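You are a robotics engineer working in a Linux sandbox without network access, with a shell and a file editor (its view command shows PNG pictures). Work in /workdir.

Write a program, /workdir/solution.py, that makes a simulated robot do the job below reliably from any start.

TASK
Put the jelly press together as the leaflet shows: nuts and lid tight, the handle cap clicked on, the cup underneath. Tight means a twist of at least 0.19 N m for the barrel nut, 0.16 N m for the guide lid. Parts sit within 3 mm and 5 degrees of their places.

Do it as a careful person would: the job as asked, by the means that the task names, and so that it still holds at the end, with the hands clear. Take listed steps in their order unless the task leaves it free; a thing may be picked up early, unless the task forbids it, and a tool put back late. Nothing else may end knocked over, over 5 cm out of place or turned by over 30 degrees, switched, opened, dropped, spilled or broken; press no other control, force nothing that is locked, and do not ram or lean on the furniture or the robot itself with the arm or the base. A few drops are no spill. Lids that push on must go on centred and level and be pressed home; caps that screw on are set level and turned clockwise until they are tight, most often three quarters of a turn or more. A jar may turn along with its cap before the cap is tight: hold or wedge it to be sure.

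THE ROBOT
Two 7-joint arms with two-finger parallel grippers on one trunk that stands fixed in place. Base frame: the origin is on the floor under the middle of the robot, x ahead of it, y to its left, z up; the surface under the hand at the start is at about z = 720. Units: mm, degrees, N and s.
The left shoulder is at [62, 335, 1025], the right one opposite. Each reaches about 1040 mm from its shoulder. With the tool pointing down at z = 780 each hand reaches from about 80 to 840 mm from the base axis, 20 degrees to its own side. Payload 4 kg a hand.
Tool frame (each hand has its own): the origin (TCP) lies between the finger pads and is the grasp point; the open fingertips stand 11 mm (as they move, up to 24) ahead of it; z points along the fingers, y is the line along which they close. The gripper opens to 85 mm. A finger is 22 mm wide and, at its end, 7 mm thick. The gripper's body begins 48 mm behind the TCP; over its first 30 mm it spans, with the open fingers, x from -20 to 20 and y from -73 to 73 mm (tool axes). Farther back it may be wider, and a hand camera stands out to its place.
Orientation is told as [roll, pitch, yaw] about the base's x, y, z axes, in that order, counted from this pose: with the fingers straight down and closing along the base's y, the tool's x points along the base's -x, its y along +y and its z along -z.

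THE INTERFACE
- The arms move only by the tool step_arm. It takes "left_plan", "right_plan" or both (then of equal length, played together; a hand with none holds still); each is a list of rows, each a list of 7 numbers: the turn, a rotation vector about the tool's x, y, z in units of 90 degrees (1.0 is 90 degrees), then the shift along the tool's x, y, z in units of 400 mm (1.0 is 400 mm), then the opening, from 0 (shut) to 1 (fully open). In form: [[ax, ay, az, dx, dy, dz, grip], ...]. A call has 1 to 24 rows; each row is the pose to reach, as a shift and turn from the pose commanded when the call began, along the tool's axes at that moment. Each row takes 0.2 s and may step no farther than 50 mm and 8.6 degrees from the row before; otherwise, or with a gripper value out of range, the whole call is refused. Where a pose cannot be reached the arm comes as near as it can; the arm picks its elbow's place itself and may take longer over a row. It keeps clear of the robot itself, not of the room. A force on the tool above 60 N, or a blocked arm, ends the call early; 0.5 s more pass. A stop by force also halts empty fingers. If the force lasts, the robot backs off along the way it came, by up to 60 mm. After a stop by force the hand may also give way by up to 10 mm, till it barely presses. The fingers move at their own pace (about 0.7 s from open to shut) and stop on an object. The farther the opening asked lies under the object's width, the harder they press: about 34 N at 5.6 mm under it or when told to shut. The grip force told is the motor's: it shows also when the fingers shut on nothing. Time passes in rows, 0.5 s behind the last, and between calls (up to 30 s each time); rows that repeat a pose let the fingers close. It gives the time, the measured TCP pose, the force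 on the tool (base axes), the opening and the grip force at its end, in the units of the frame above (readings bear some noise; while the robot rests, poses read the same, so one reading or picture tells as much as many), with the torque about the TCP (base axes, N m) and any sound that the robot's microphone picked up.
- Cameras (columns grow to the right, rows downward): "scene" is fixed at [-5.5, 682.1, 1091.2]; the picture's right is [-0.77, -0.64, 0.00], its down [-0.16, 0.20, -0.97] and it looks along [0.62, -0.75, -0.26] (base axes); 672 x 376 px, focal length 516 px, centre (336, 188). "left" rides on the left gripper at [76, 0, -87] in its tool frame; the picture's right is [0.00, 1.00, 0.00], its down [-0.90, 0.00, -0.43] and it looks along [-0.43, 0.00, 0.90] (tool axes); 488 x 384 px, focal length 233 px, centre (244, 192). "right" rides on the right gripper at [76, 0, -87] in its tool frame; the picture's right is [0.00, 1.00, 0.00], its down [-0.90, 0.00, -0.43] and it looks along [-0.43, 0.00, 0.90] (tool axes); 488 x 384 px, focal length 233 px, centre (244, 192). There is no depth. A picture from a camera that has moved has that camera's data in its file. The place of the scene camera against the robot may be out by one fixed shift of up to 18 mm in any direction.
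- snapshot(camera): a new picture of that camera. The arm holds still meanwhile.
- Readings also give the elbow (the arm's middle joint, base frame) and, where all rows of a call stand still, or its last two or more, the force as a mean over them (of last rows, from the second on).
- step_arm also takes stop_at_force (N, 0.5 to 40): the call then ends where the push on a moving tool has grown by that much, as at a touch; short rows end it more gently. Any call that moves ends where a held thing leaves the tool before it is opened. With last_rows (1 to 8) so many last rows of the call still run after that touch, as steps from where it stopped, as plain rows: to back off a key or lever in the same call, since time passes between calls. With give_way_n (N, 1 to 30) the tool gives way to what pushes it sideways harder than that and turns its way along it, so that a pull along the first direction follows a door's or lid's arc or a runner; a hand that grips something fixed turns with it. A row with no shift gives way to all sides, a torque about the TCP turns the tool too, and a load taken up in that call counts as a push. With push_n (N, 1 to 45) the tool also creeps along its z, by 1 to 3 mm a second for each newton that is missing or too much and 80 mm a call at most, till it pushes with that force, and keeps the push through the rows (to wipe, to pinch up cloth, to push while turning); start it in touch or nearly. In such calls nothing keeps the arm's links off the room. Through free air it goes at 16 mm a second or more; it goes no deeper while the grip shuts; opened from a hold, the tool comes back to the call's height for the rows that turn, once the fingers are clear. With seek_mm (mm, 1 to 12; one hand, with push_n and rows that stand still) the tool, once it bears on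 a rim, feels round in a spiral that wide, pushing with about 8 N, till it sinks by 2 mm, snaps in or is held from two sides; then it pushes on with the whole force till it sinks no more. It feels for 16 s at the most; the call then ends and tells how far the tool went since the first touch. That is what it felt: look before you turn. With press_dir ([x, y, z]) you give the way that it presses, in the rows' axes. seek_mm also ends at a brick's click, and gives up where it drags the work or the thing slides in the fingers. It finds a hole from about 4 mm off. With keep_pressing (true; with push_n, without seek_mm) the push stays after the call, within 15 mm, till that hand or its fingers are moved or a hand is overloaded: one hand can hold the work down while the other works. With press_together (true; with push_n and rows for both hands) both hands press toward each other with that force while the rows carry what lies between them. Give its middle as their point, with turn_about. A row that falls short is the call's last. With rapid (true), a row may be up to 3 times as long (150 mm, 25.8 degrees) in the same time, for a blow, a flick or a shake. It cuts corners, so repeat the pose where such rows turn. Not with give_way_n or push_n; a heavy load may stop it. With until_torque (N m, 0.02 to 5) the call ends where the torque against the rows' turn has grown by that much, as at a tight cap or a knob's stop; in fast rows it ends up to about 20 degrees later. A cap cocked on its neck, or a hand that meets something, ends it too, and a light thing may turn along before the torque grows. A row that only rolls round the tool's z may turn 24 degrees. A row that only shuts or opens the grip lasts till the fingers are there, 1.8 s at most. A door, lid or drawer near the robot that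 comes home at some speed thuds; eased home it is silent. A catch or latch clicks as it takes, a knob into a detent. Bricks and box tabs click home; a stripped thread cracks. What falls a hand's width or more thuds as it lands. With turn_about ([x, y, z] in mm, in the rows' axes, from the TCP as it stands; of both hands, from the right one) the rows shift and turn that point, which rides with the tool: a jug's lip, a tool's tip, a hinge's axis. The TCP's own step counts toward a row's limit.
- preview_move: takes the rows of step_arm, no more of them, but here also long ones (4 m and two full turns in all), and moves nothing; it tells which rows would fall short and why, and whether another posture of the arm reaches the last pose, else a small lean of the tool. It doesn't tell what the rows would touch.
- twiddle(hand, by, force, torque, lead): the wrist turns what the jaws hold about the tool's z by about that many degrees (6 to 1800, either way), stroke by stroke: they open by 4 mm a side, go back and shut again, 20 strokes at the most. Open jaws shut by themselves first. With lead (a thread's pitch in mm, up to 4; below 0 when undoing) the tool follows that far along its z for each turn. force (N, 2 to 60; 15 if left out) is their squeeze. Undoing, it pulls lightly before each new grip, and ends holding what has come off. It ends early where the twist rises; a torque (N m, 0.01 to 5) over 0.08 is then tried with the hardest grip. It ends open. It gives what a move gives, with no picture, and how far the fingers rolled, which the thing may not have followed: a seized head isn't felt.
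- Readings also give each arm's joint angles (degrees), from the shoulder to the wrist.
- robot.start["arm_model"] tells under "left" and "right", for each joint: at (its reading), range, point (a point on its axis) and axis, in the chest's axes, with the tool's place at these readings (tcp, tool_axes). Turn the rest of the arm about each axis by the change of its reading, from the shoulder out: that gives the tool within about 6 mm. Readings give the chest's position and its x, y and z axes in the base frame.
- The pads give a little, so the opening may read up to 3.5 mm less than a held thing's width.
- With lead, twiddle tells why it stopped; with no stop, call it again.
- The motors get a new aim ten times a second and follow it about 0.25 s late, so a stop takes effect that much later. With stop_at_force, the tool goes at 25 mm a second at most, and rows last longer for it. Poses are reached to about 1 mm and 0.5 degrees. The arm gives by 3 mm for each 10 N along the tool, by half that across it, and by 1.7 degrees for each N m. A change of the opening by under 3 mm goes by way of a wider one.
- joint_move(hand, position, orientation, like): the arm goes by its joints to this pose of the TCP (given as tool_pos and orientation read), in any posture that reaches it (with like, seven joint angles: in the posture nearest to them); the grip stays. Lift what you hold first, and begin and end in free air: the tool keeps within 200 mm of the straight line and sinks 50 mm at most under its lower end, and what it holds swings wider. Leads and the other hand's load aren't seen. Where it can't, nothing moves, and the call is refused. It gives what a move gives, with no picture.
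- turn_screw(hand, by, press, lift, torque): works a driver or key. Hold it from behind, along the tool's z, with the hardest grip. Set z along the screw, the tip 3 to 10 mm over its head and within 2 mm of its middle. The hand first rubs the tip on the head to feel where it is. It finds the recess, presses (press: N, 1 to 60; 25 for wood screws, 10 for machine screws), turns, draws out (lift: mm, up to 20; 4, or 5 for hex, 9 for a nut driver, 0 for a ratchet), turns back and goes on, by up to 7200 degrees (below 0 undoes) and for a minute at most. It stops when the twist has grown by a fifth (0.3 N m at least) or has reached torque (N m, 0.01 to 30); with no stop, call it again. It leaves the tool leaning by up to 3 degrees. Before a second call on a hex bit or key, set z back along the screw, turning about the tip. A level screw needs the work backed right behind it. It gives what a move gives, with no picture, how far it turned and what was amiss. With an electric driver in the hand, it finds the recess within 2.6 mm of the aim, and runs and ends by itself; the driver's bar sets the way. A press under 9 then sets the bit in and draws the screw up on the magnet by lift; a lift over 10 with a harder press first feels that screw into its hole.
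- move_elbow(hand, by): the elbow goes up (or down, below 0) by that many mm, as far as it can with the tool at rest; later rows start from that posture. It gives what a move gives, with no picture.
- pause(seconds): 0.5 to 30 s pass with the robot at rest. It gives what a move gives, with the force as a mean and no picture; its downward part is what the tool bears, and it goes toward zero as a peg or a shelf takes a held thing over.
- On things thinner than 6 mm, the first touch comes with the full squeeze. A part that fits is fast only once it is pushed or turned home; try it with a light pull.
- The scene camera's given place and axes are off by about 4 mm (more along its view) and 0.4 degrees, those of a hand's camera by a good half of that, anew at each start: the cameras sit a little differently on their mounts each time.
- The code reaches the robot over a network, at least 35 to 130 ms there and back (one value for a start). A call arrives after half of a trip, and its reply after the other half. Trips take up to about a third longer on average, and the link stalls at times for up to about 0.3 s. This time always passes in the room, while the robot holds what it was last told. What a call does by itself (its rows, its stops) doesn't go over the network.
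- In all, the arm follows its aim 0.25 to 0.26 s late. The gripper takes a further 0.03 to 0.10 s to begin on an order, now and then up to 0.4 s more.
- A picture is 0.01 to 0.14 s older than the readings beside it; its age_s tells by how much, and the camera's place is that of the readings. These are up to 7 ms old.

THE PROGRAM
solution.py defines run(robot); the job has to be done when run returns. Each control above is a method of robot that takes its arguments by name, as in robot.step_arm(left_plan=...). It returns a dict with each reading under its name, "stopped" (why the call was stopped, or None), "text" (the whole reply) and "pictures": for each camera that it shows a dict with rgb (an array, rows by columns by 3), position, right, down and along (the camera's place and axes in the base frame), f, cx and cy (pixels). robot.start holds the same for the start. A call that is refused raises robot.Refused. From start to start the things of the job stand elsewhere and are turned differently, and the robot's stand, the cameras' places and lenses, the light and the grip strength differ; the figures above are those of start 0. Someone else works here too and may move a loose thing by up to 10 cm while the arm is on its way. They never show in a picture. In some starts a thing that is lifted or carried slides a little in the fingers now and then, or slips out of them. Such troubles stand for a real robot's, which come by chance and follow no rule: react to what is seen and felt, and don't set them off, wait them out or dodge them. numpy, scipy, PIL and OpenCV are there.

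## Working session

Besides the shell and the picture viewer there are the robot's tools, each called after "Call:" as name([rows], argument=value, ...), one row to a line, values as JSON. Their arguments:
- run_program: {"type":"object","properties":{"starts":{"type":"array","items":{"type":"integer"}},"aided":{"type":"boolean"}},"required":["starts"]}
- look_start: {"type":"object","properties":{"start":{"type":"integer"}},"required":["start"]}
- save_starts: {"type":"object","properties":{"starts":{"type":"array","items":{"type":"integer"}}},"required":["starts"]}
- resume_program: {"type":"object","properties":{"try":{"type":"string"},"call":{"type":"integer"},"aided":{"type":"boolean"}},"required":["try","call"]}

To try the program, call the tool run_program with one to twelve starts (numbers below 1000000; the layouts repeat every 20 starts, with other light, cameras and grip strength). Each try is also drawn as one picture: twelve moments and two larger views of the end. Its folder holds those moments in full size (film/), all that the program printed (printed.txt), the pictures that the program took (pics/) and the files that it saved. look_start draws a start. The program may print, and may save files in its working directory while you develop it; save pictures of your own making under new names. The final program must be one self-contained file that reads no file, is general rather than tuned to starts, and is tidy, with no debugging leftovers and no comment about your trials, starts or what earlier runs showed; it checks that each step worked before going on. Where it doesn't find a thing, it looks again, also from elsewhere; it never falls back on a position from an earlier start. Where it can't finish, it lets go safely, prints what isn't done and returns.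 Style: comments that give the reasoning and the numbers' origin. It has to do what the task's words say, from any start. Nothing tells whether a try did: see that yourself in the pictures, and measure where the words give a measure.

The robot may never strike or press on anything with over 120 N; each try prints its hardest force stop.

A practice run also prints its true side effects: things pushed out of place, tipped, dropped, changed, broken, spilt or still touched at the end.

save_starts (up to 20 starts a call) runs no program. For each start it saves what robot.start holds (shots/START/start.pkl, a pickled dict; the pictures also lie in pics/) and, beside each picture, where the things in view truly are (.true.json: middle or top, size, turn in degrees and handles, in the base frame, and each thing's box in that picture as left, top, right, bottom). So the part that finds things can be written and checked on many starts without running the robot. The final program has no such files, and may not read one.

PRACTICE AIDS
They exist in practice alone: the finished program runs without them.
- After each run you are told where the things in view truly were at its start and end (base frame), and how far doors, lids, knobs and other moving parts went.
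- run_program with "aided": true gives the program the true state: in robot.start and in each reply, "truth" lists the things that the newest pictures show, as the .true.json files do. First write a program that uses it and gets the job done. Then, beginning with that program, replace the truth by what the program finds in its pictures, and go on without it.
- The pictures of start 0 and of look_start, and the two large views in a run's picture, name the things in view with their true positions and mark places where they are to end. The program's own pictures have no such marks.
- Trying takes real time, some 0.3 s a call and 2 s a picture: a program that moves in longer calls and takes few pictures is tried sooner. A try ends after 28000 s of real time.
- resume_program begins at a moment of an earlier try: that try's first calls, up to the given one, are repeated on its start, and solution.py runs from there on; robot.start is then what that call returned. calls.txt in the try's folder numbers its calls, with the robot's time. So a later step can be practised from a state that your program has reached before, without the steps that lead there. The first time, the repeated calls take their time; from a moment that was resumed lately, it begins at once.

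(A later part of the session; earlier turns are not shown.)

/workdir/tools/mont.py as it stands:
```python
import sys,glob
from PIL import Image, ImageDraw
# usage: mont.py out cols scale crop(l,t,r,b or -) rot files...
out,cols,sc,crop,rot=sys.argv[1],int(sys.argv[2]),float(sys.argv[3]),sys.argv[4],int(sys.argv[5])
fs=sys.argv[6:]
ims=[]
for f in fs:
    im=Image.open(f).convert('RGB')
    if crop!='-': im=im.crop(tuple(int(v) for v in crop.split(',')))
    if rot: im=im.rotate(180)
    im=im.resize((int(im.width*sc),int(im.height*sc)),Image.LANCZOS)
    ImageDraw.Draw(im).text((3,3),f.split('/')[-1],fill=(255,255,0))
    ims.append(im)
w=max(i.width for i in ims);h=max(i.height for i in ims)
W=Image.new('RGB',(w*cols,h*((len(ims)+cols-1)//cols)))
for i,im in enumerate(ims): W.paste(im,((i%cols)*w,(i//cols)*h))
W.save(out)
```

View /workdir/view/a.png

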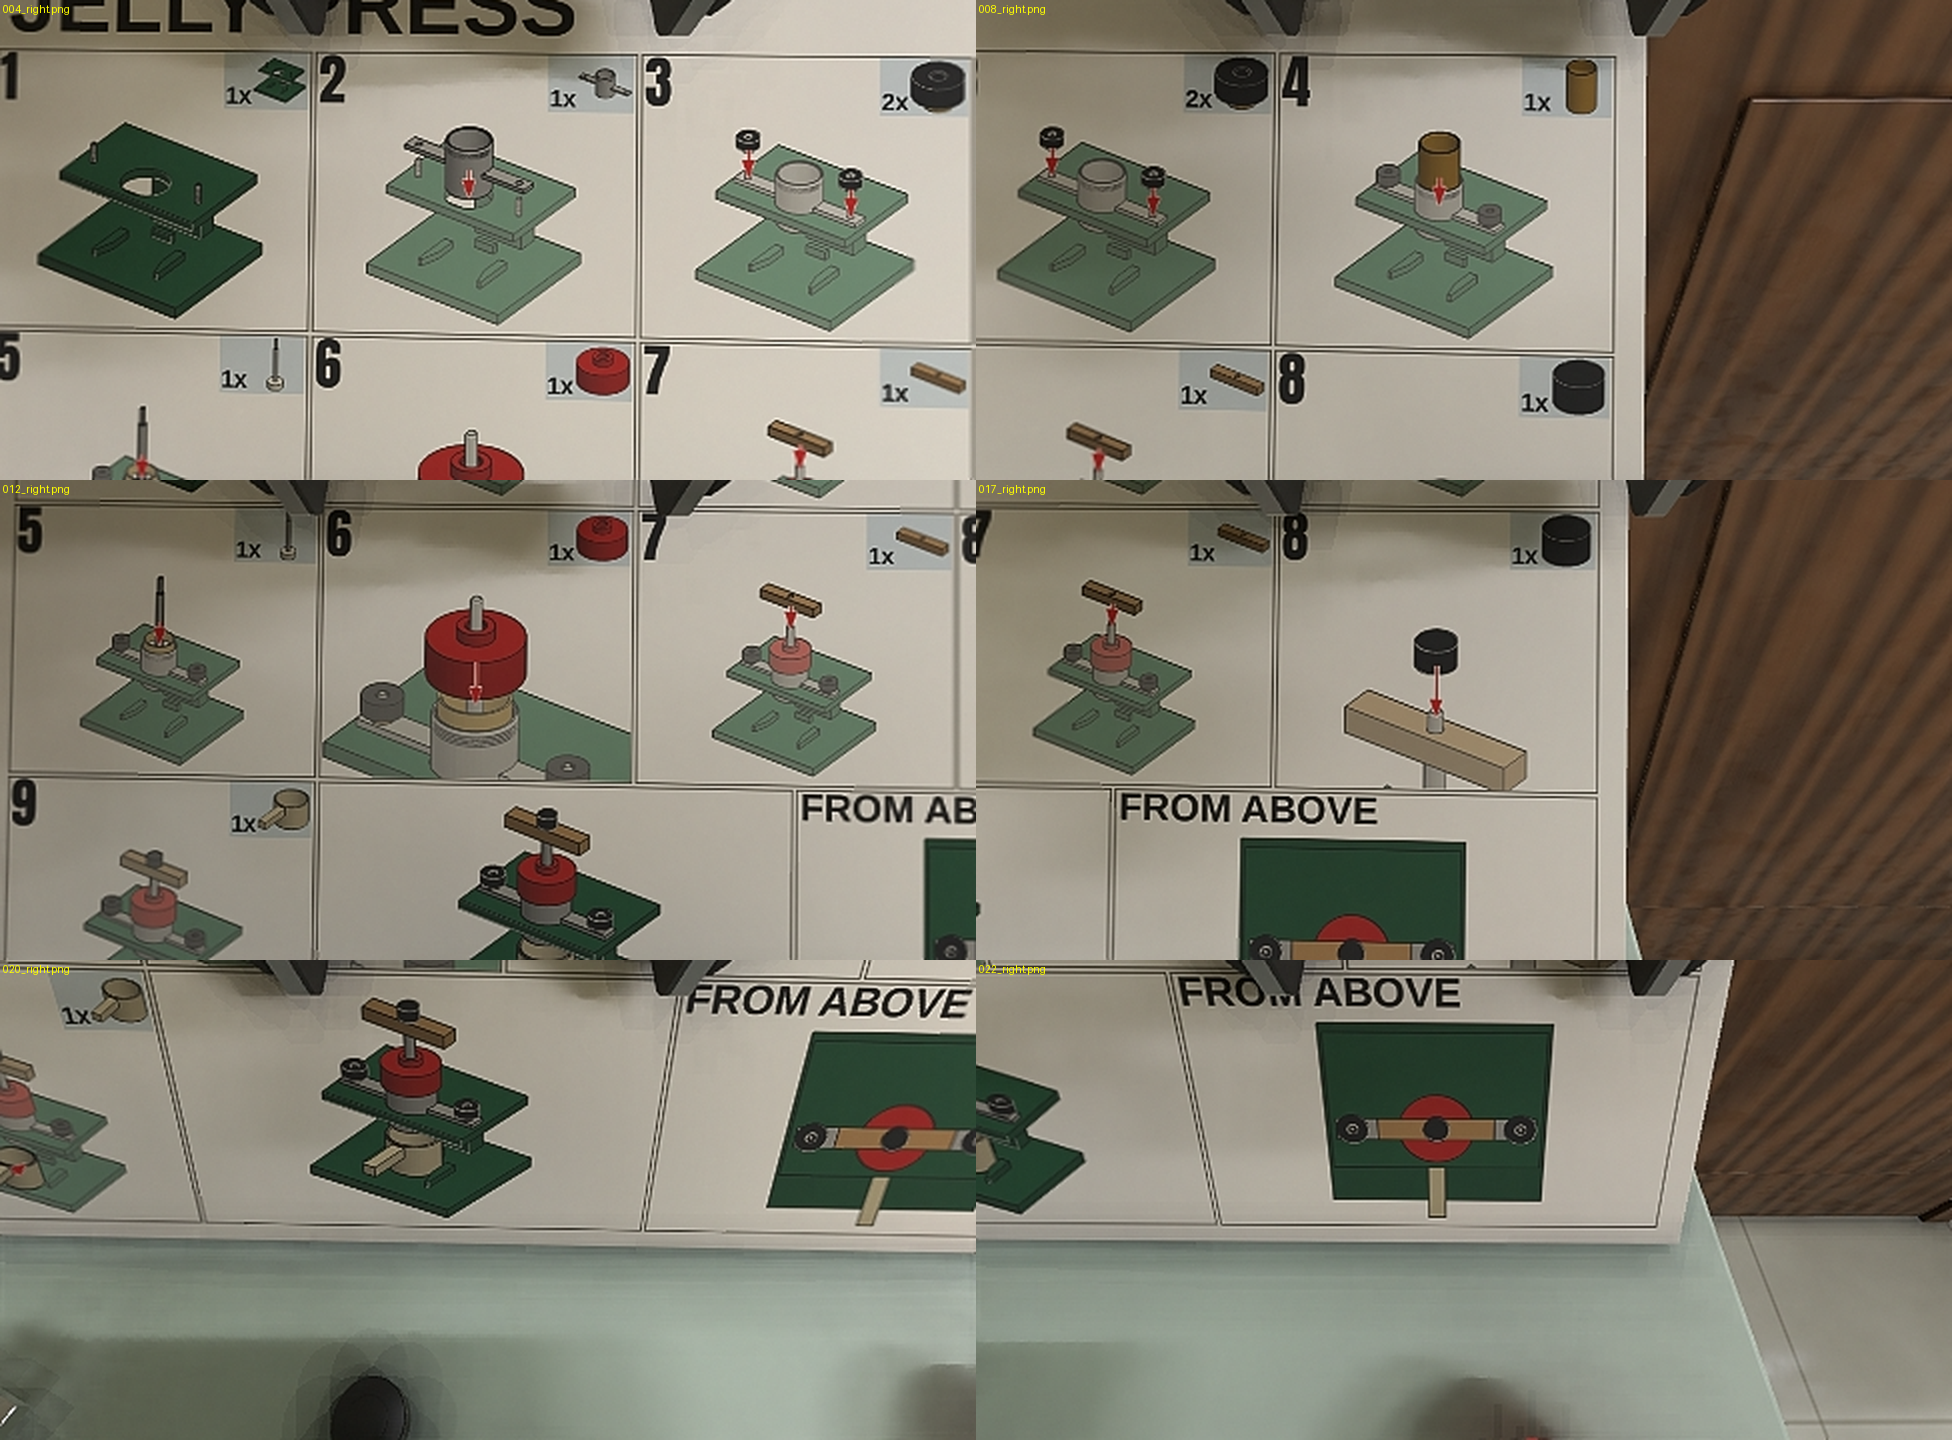

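View /workdir/view/b.png

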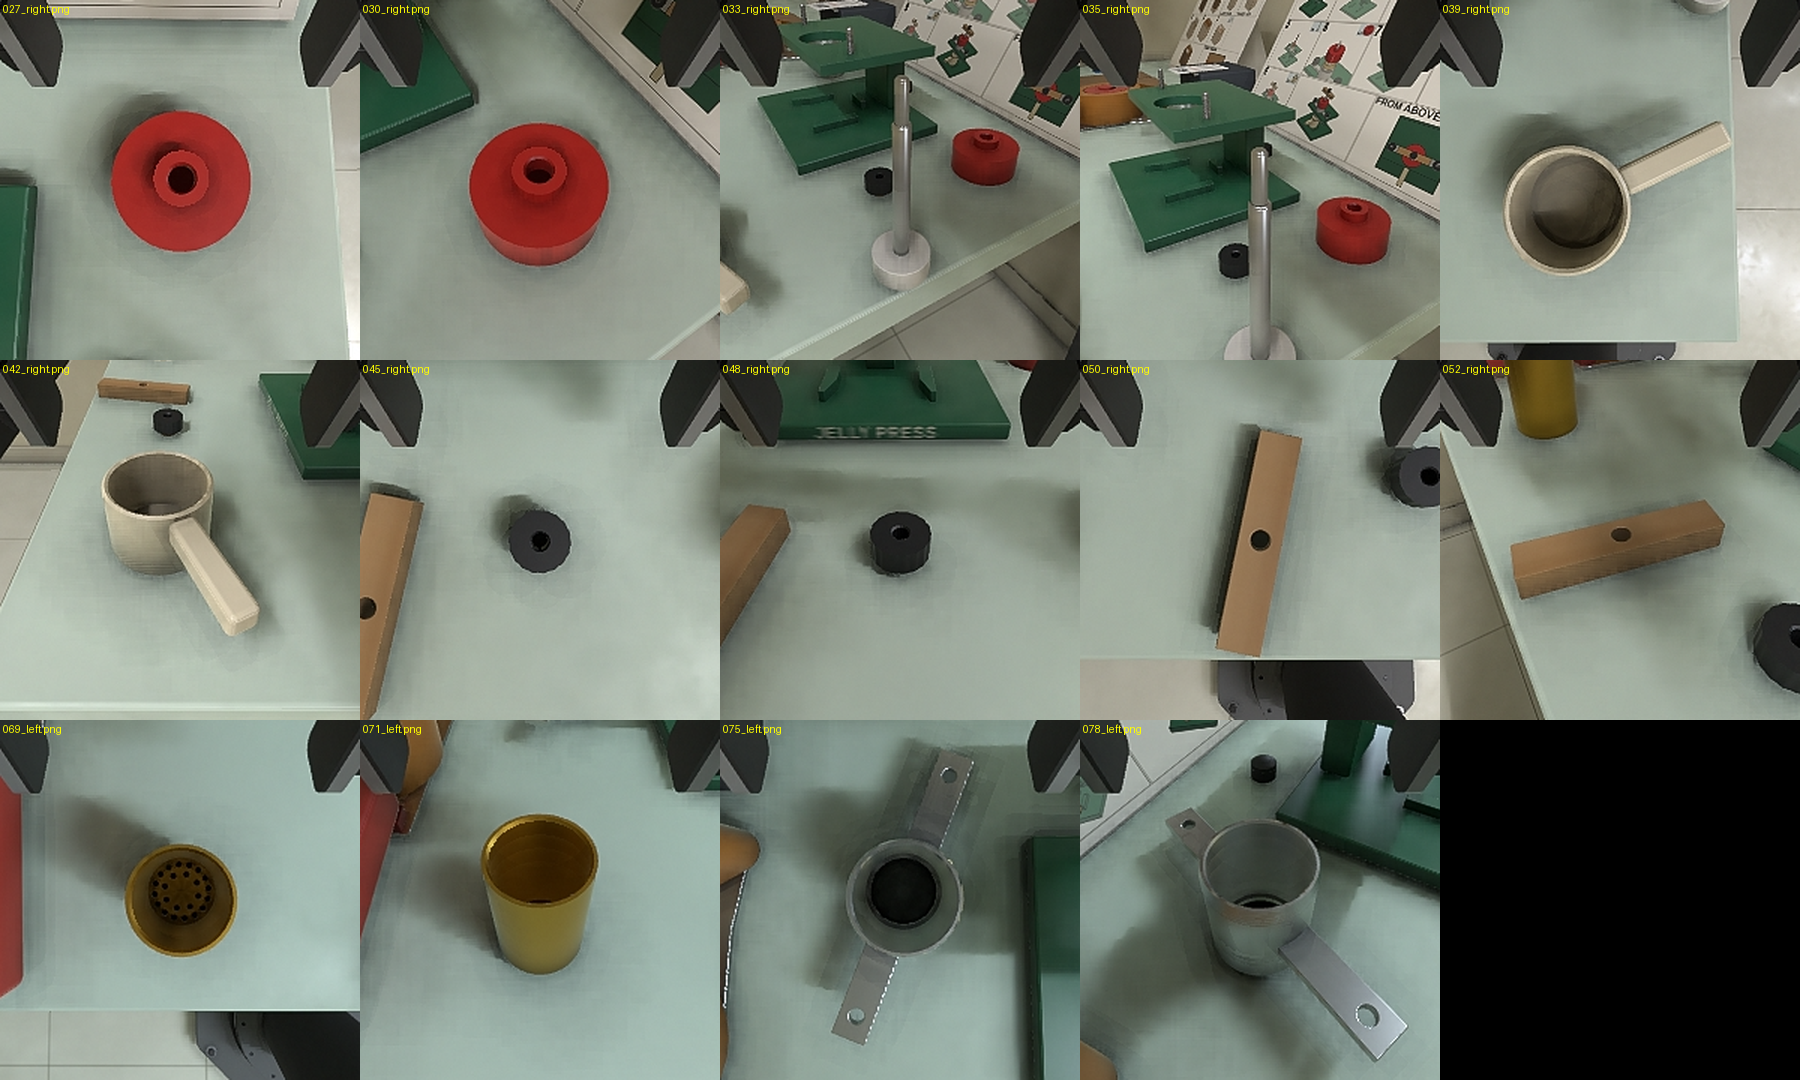

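```bash
cd /workdir; P=runs/003_start2/pics; python3 tools/mont.py view/a.png 2 2 40,20,448,300 1 $P/056_right.png $P/058_right.png $P/061_right.png $P/063_right.png $P/081_left.png $P/035_right.png; cat $P/056_right.json
```

```text
{"position": [474.3, 73.9, 1029.2], "right": [0.0006, 1.0, 0.0002], "down": [0.9955, -0.0006, 0.0946], "along": [0.0946, 0.0, -0.9955], "f": 232.6, "cx": 244.0, "cy": 192.0, "age_s": 0.11}
```

View /workdir/view/a.png

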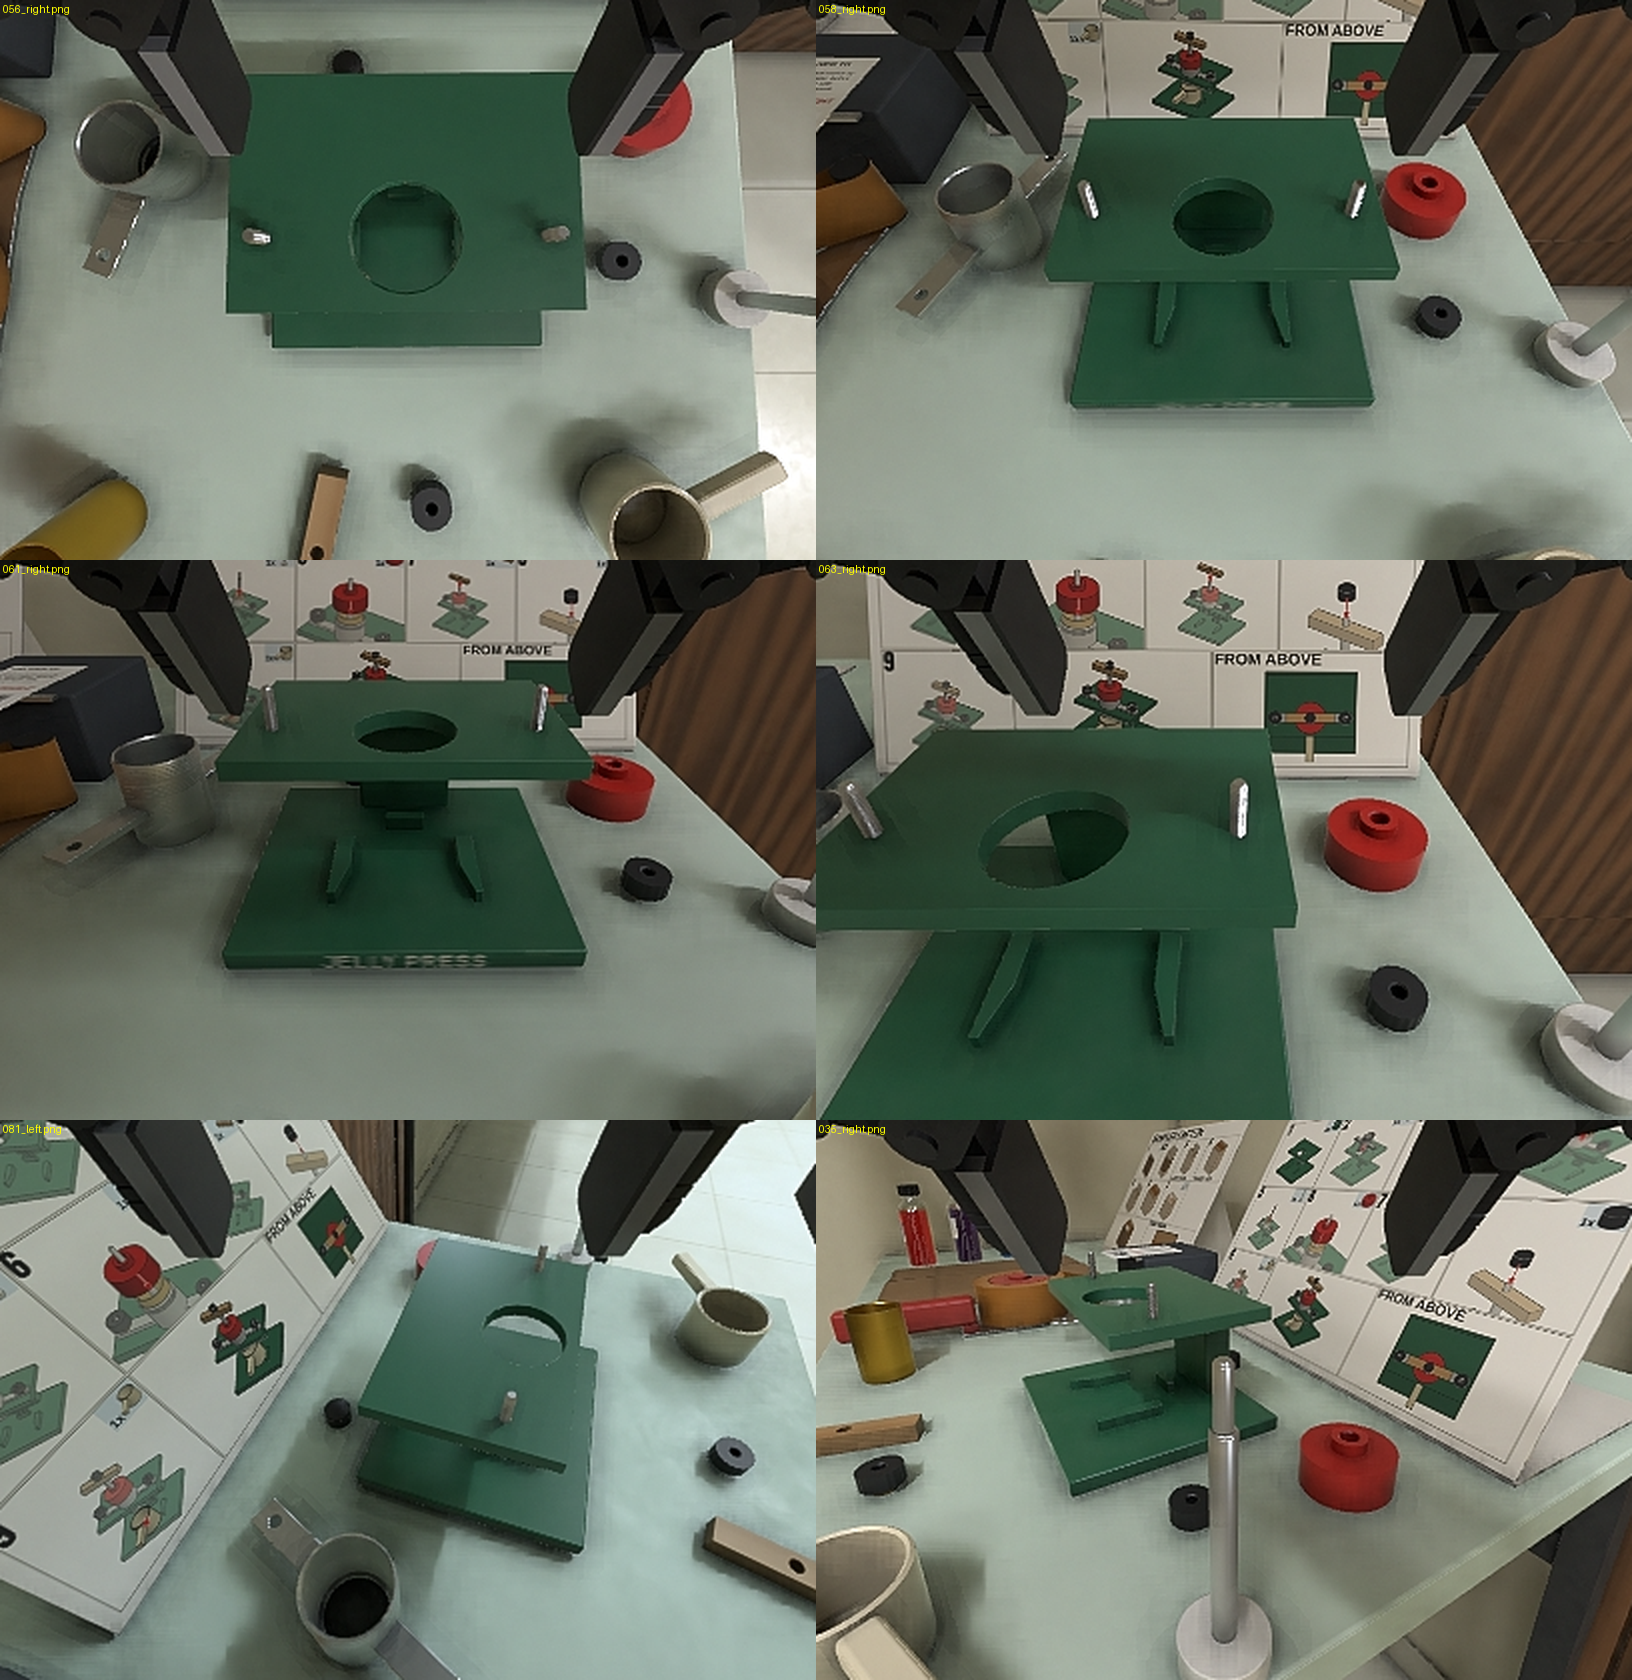

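```bash
cd /workdir; cat > tools/dimfit.py <<'EOF'
"""dev tool: fit dimensions of parametric solids to pictures"""
import json, numpy as np, cv2
from PIL import Image
from scipy.spatial.transform import Rotation as Rot
from scipy.ndimage import map_coordinates
class V:
    def __init__(s, f):
        j=json.load(open(f[:-4]+'.json')); s.name=f
        s.rgb=np.array(Image.open(f).convert('RGB'))
        s.C=np.array(j['position']); R=np.array([j['right'],j['down'],j['along']]).T
        u,_,vt=np.linalg.svd(R); s.R=u@vt
        s.f,s.cx,s.cy=j['f'],j['cx']-.5,j['cy']-.5
        s.side='left' if 'left' in f else 'right'
        s.img=cv2.cvtColor(s.rgb.astype(np.float32)/255,cv2.COLOR_RGB2Lab)*np.float32([1,.6,.6])
    def pose(s,c):
        return s.C+s.R@c[:3], s.R@Rot.from_rotvec(c[3:6],degrees=True).as_matrix()
    def proj(s,P,c=np.zeros(6)):
        C,R=s.pose(c); q=(P-C)@R
        return np.c_[s.cx+s.f*q[:,0]/q[:,2], s.cy+s.f*q[:,1]/q[:,2]]
    def ray(s,uv,c=np.zeros(6)):
        C,R=s.pose(c); return C,R@np.array([(uv[0]-s.cx)/s.f,(uv[1]-s.cy)/s.f,1])
def inside(solids,P,e=0.35):
    m=np.zeros(P.shape[:-1],bool); x,y,z=P[...,0],P[...,1],P[...,2]
    for s in solids:
        if s[0]=='cyl':
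            _,cx,cy,r,z0,z1=s; m|=((x-cx)**2+(y-cy)**2<(r-e)**2)&(z>z0+e)&(z<z1-e)
        elif s[0]=='box':
            _,x0,x1,y0,y1,z0,z1=s; m|=(x>x0+e)&(x<x1-e)&(y>y0+e)&(y<y1-e)&(z>z0+e)&(z<z1-e)
        elif s[0]=='hole':
            _,cx,cy,r,z0,z1=s; m&=~(((x-cx)**2+(y-cy)**2<(r+e)**2)&(z>z0-e)&(z<z1+e))
    return m
def edges(solids,C):
    P=[];T=[]
    for s in solids:
        if s[0] in('cyl','hole'):
            _,cx,cy,r,z0,z1=s
            a=np.linspace(0,2*np.pi,48,endpoint=False)
            for z in (z0,z1):
                P.append(np.c_[cx+r*np.cos(a),cy+r*np.sin(a),0*a+z]);T.append(np.c_[-np.sin(a),np.cos(a),0*a])
            if s[0]=='cyl':
                d=np.hypot(C[0]-cx,C[1]-cy); b=np.arctan2(C[1]-cy,C[0]-cx); h=np.arccos(min(1,r/d))
                z=np.linspace(z0,z1,14)[1:-1]
                for k in(b-h,b+h):
                    P.append(np.c_[0*z+cx+r*np.cos(k),0*z+cy+r*np.sin(k),z]);T.append(np.tile([0,0,1.],(len(z),1)))
        else:
            b=np.array(s[1:]).reshape(3,2); t=np.linspace(0,1,22)[1:-1]
            for ax in range(3):
                o=[i for i in range(3) if i!=ax]
                tt=t if b[ax,1]-b[ax,0]>13.7 else np.array([.3,.5,.7])
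                for i in(0,1):
                    for j in(0,1):
                        p=np.zeros((len(tt),3));p[:,ax]=b[ax,0]+tt*(b[ax,1]-b[ax,0]);p[:,o[0]]=b[o[0],i];p[:,o[1]]=b[o[1],j]
                        P.append(p);T.append(np.tile(np.eye(3)[ax],(len(tt),1)))
    return np.vstack(P),np.vstack(T)
def visible(solids,P,C):
    d=C-P; d/=np.linalg.norm(d,axis=1)[:,None]
    t=np.r_[np.arange(0,20,.5),np.arange(20,170,1.5)]
    return ~inside(solids,P[:,None]+d[:,None]*t[None,:,None]).any(1)
def frame(p):
    return Rot.from_euler('z',p['yaw'],degrees=True).as_matrix(), np.array([p['x'],p['y'],p['z']])
def search(v,uv,n,L):
    s=np.arange(-L-1,L+1.01,.25); t=np.c_[-n[:,1],n[:,0]]
    prof=0
    for k in(-1,0,1):
        q=(uv[:,None]+n[:,None]*s[None,:,None]+k*t[:,None]).astype(np.float32)
        prof=prof+cv2.remap(v.img,q[...,0],q[...,1],cv2.INTER_CUBIC)/3
    g=np.linalg.norm(prof[:,4:]-prof[:,:-4],axis=2); s=s[2:-2]
    pk=np.zeros_like(g); pk[:,1:-1]=np.where((g[:,1:-1]>=g[:,2:])&(g[:,1:-1]>g[:,:-2]),g[:,1:-1],0)
    i=np.clip(np.argmax(pk*np.exp(-.5*(s/(.6*L))**2),1),1,len(s)-2); r=np.arange(len(i))
    a,b,c=g[r,i-1],g[r,i],g[r,i+1]
    return s[i]+.25*np.clip(.5*(a-c)/np.minimum(a-2*b+c,-1e-6),-1,1), pk[r,i]
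def fingers(uv): return (uv[:,1]>218)&((np.abs(uv[:,0]-244)>72)|(uv[:,1]>290))
def fit(items,cam,free_cam=(),Ls=(5,4,3,2,2,1.5,1.5),verbose=True):
    """items: list of (model, params, free names, views)"""
    names=[(i,k) for i,it in enumerate(items) for k in it[2]]+[(s,j) for s in free_cam for j in range(6)]
    def get(): return np.array([items[a][1][b] if isinstance(a,int) else cam[a][b] for a,b in names],float)
    def put(x):
        for (a,b),val in zip(names,x):
            if isinstance(a,int): items[a][1][b]=float(val)
            else: cam[a][b]=val
    def pts(it,v):
        R,t=frame(it[1]); C=(v.pose(cam[v.side])[0]-t)@R
        so=it[0](it[1]); P,T=edges(so,C); return so,P,T,C,R,t
    for L in Ls:
        obs=[]
        for ii,it in enumerate(items):
            for v in it[3]:
                so,P,T,C,R,t=pts(it,v); c=cam[v.side]
                uv=v.proj(P@R.T+t,c); tt=v.proj((P+.1*T)@R.T+t,c)-uv
                ok=visible(so,P,C)&(uv[:,0]>6)&(uv[:,0]<481)&(uv[:,1]>6)&~fingers(uv)&(np.linalg.norm(tt,axis=1)>1e-2)
                if not ok.any(): continue
                uv=uv[ok];tt=tt[ok];n=np.c_[-tt[:,1],tt[:,0]]/np.linalg.norm(tt,axis=1)[:,None]
                d,g=search(v,uv,n,L); w=np.clip((g-1.5)/8,0,1)
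                obs.append((ii,v,ok,uv+n*d[:,None],n,w))
        def res(only=None):
            out=[]
            for ii,v,ok,q,n,w in obs:
                so,P,T,C,R,t=pts(items[ii],v)
                out.append(((v.proj(P[ok]@R.T+t,cam[v.side])-q)*n).sum(1))
            return np.concatenate(out)
        x=get(); r=res(); w0=np.concatenate([o[5] for o in obs]); J=[]
        for k in range(len(x)):
            y=x.copy();y[k]+=.01;put(y);J.append((res()-r)/.01)
        put(x);J=np.array(J).T; dx=0*x
        for _ in range(5):
            w=w0/(1+((r+J@dx)/(.25*L))**2)
            H=J.T@(J*w[:,None])+np.eye(len(x))*.05; dx=-np.linalg.solve(H,J.T@(w*r))
        put(x+dx)
    if verbose:
        print('rms',np.sqrt((w*(r+J@dx)**2).sum()/w.sum()),'n',w.sum())
        for it in items: print(it[0].__name__,{k:round(v,2) for k,v in it[1].items()})
        print({k:np.round(v,2).tolist() for k,v in cam.items()})
def draw(it,v,cam,sc=4,pad=12,size=None):
    R,t=frame(it[1]); c=cam[v.side]; C=(v.pose(c)[0]-t)@R; so=it[0](it[1]); P,T=edges(so,C)
    uv=v.proj(P[visible(so,P,C)]@R.T+t,c)
    lo=np.maximum(uv.min(0)-pad,0).astype(int);hi=np.minimum(uv.max(0)+pad,[488,384]).astype(int)
    if size: sc=size/max(hi-lo)
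    im=cv2.resize(v.rgb[lo[1]:hi[1],lo[0]:hi[0]],None,fx=sc,fy=sc,interpolation=cv2.INTER_CUBIC)
    im=(255*(im/255.)**.7).astype(np.uint8)
    for p in (uv-lo+.5)*sc-.5: cv2.circle(im,(int(round(p[0])),int(round(p[1]))),1,(255,0,255),-1)
    return im[::-1,::-1]
def sheet(ims,cols,f):
    w=max(i.shape[1] for i in ims);h=max(i.shape[0] for i in ims)
    W=np.zeros((h*((len(ims)+cols-1)//cols),w*cols,3),np.uint8)
    for k,i in enumerate(ims): W[k//cols*h:k//cols*h+i.shape[0],k%cols*w:k%cols*w+i.shape[1]]=i
    Image.fromarray(W).save(f)
EOF
cat > tools/dims1.py <<'EOF'
import sys; sys.path.insert(0,'tools')
from dimfit import *
import pickle
P='runs/003_start2/pics/'
v=lambda *a:[V(P+x+'.png') for x in a]
def stand(p):
    return [('box',-p['bw'],p['bw'],p['bf'],p['bb'],0,p['bh']),('box',-p['tw'],p['tw'],p['tf'],p['tb'],p['t0'],p['t1']),('hole',0,0,p['hr'],p['t0'],p['t1']),
      ('box',-p['cw'],p['cw'],p['cf'],p['cb'],p['bh'],p['t0']),('cyl',p['sx'],0,p['sr'],p['t1'],p['sh']),('cyl',-p['sx'],0,p['sr'],p['t1'],p['sh'])]
ps=dict(x=486,y=74,z=720,yaw=-89,bw=85,bf=-63,bb=87,bh=10,tw=80,tf=-32,tb=78,t0=92,t1=100,hr=25.5,cw=25,cf=45,cb=75,sx=64,sr=3,sh=119)
cam={'left':np.zeros(6),'right':np.zeros(6)}
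it=(stand,ps,[k for k in ps if k not in('z',)],v('056_right','058_right','061_right','063_right','035_right','081_left'))
fit([it],cam,['right','left'],Ls=(10,8,6,5,4,3,2,2,1.5,1.5))
sheet([draw(it,x,cam,size=560) for x in it[3]],3,'view/a.png')
pickle.dump((ps,cam),open('tools/st.pkl','wb'))
EOF
time python3 tools/dims1.py
```

```text
rms 0.3142772724647603 n 1724.530251665626
stand {'x': 485.91, 'y': 76.29, 'z': 720, 'yaw': -89.58, 'bw': 85.51, 'bf': -65.34, 'bb': 85.5, 'bh': 10.51, 'tw': 83.02, 'tf': -41.0, 'tb': 79.27, 't0': 95.3, 't1': 95.26, 'hr': 25.72, 'cw': 30.93, 'cf': 37.72, 'cb': 79.15, 'sx': 67.06, 'sr': 1.77, 'sh': 116.79}
{'left': [0.81, -5.26, 4.69, -0.53, -0.09, 0.59], 'right': [1.98, 0.72, -4.0, -0.08, -0.16, -0.02]}
real	0m3.220s
user	0m4.107s
sys	0m0.227s
```

View /workdir/view/a.png

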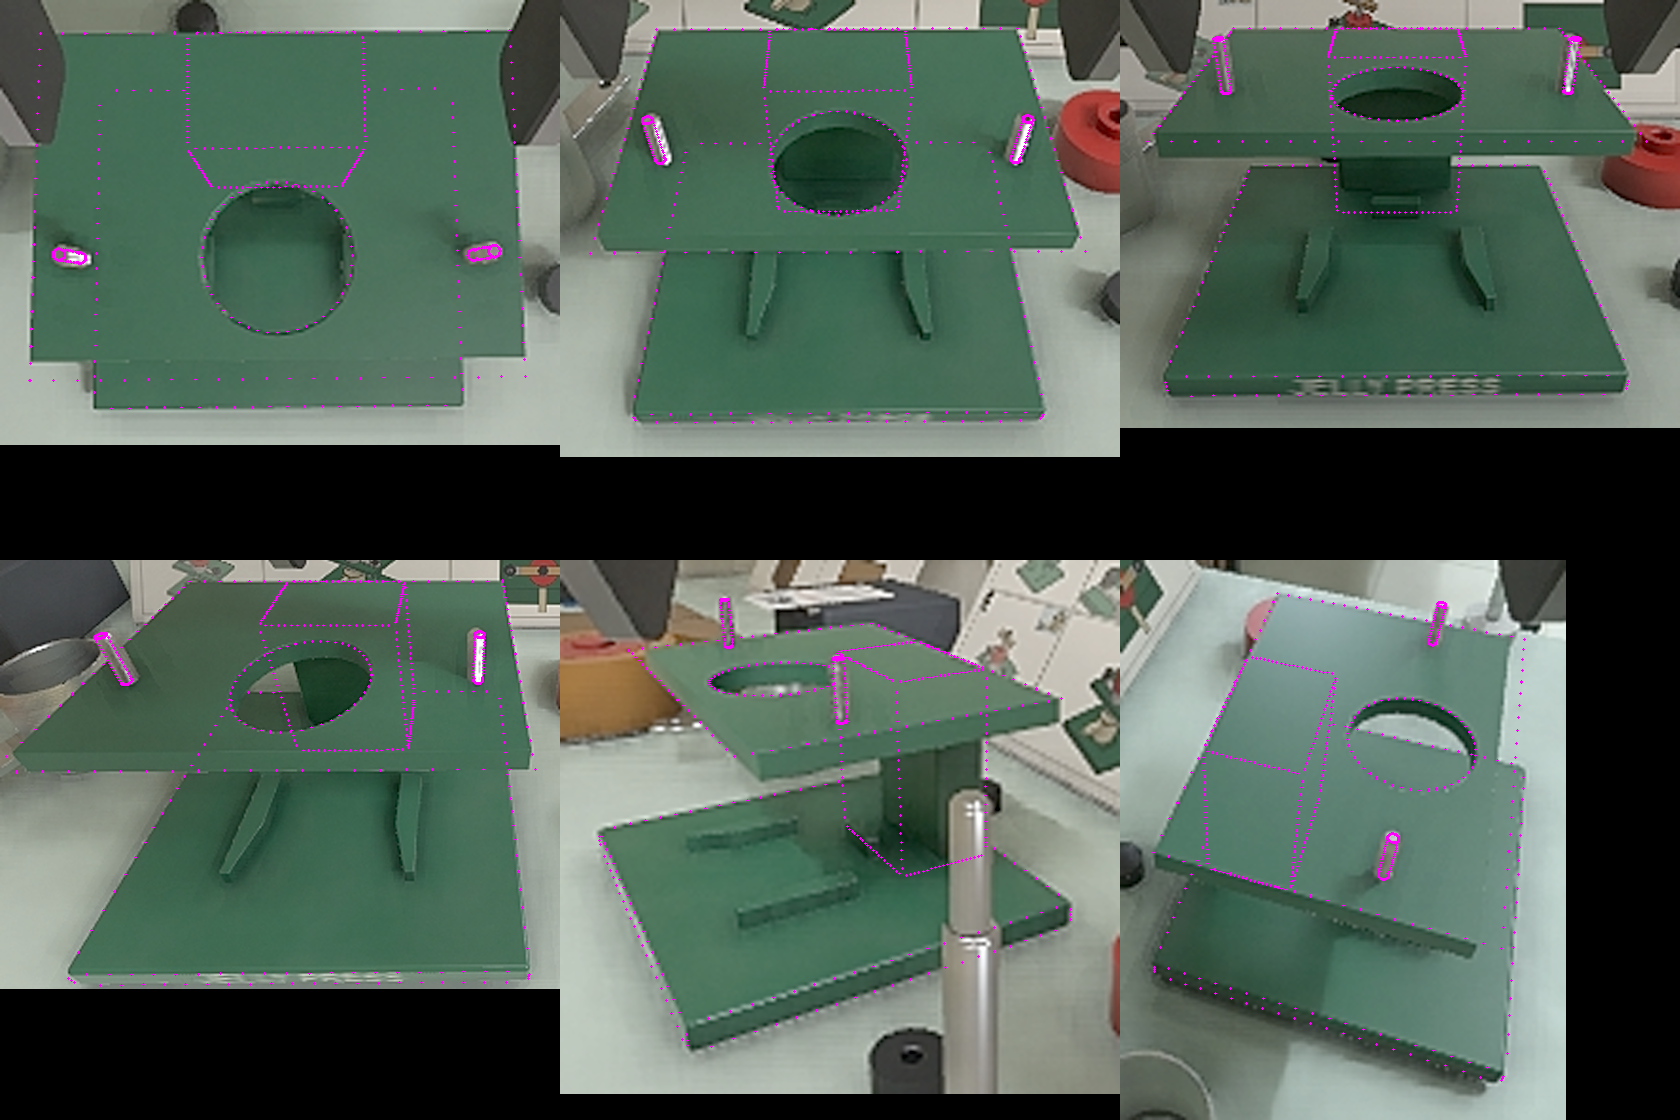

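```bash
cd /workdir; cat > tools/models_dev.py <<'EOF'
def stand(p):
    return [('box',-p['bw'],p['bw'],p['bf'],p['bb'],0,p['bh']),('box',-p['tw'],p['tw'],p['tf'],p['tb'],p['t0'],p['t1']),('hole',0,0,p['hr'],p['t0'],p['t1']),
      ('box',-p['cw'],p['cw'],p['cf'],p['cb'],p['bh'],p['t0']),('cyl',p['sx'],0,p['sr'],p['t1'],p['sh']),('cyl',-p['sx'],0,p['sr'],p['t1'],p['sh'])]
def rails(p):
    return stand(p)+[('box',p['r0'],p['r1'],p['rf'],p['rb'],p['bh'],p['rh']),('box',-p['r1'],-p['r0'],p['rf'],p['rb'],p['bh'],p['rh']),('box',-p['kw'],p['kw'],p['kf'],p['kb'],p['bh'],p['kh'])]
def lid(p): return [('cyl',0,0,p['r'],0,p['h']),('cyl',0,0,p['br'],p['h'],p['bh']),('hole',0,0,p['hr'],0,p['bh'])]
def plunger(p): return [('cyl',0,0,p['r'],0,p['h']),('cyl',0,0,p['rr'],p['h'],p['rh']),('cyl',0,0,p['tr'],p['rh'],p['th'])]
def cup(p): return [('cyl',0,0,p['r'],0,p['h']),('hole',0,0,p['ri'],p['fl'],p['h']),('box',-p['hw'],p['hw'],-p['hl'],-p['r']+.7,p['h0'],p['h1'])]
def nut(p): return [('cyl',0,0,p['r'],p['h0'],p['h']),('hole',0,0,p['ri'],p['h0'],p['h'])]
def cap(p): return [('cyl',0,0,p['r'],0,p['h'])]
def bar(p): return [('box',-p['l'],p['l'],-p['w'],p['w'],0,p['h']),('hole',0,0,p['ri'],0,p['h'])]
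def basket(p): return [('cyl',0,0,p['r'],0,p['h']),('hole',0,0,p['ri'],p['fl'],p['h'])]
def barrel(p): return [('cyl',0,0,p['r'],0,p['h']),('hole',0,0,p['ri'],p['fl'],p['h']),('hole',0,0,p['r2'],0,p['fl']),
   ('box',p['r']-1,p['l'],-p['w'],p['w'],p['e0'],p['e1']),('box',-p['l'],1-p['r'],-p['w'],p['w'],p['e0'],p['e1']),('hole',p['hx'],0,p['hr'],p['e0'],p['e1']),('hole',-p['hx'],0,p['hr'],p['e0'],p['e1'])]
EOF
cat > tools/dims1.py <<'EOF'
import sys; sys.path.insert(0,'tools')
from dimfit import *
from models_dev import *
import pickle
P='runs/003_start2/pics/'
v=lambda *a:[V(P+x+'.png') for x in a]
ps=dict(x=486,y=76,z=720,yaw=-89.5,bw=85,bf=-65,bb=85,bh=10,tw=82,tf=-34,tb=78,t0=87,t1=97,hr=25.5,cw=25,cf=50,cb=78,sx=66,sr=3,sh=119)
cam={'left':np.array([0.8,-4,3,-.3,0,.4]),'right':np.array([2,0,-2,0,0,0.])}
vs=v('056_right','058_right','061_right','063_right','035_right','081_left')
it=(stand,ps,['x','y','yaw','tf','tb','tw'],vs)
fit([it],cam,['right','left'],Ls=(4,3,3,2,2))
it=(stand,ps,[k for k in ps if k not in('z','sr','sh','bw')],vs)
fit([it],cam,['right','left'],Ls=(3,2,2,2,1.5,1.5))
sheet([draw(it,x,cam,size=500) for x in it[3]],3,'view/a.png')
pickle.dump((ps,cam),open('tools/st.pkl','wb'))
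EOF
time python3 tools/dims1.py
```

```text
rms 0.4328982125342325 n 1358.5501683252908
stand {'x': 486.76, 'y': 75.71, 'z': 720, 'yaw': -89.55, 'bw': 85, 'bf': -65, 'bb': 85, 'bh': 10, 'tw': 82.76, 'tf': -34.45, 'tb': 79.18, 't0': 87, 't1': 97, 'hr': 25.5, 'cw': 25, 'cf': 50, 'cb': 78, 'sx': 66, 'sr': 3, 'sh': 119}
{'left': [-1.9, -0.11, 3.42, 0.1, 0.57, 0.74], 'right': [1.2, 1.74, -4.51, -0.16, -0.11, 0.04]}
rms 0.32092005234192883 n 1344.0611752851191
stand {'x': 487.8, 'y': 75.04, 'z': 720, 'yaw': -89.44, 'bw': 85, 'bf': -65.68, 'bb': 84.88, 'bh': 12.43, 'tw': 82.62, 'tf': -34.5, 'tb': 78.83, 't0': 87.47, 't1': 97.32, 'hr': 26.06, 'cw': 23.38, 'cf': 44.34, 'cb': 80.98, 'sx': 65.8, 'sr': 3, 'sh': 119}
{'left': [0.99, 0.14, 4.57, 0.01, 0.11, 0.22], 'right': [1.11, 3.25, -3.97, -0.01, -0.24, -0.08]}
real	0m2.590s
user	0m3.277s
sys	0m0.128s
```

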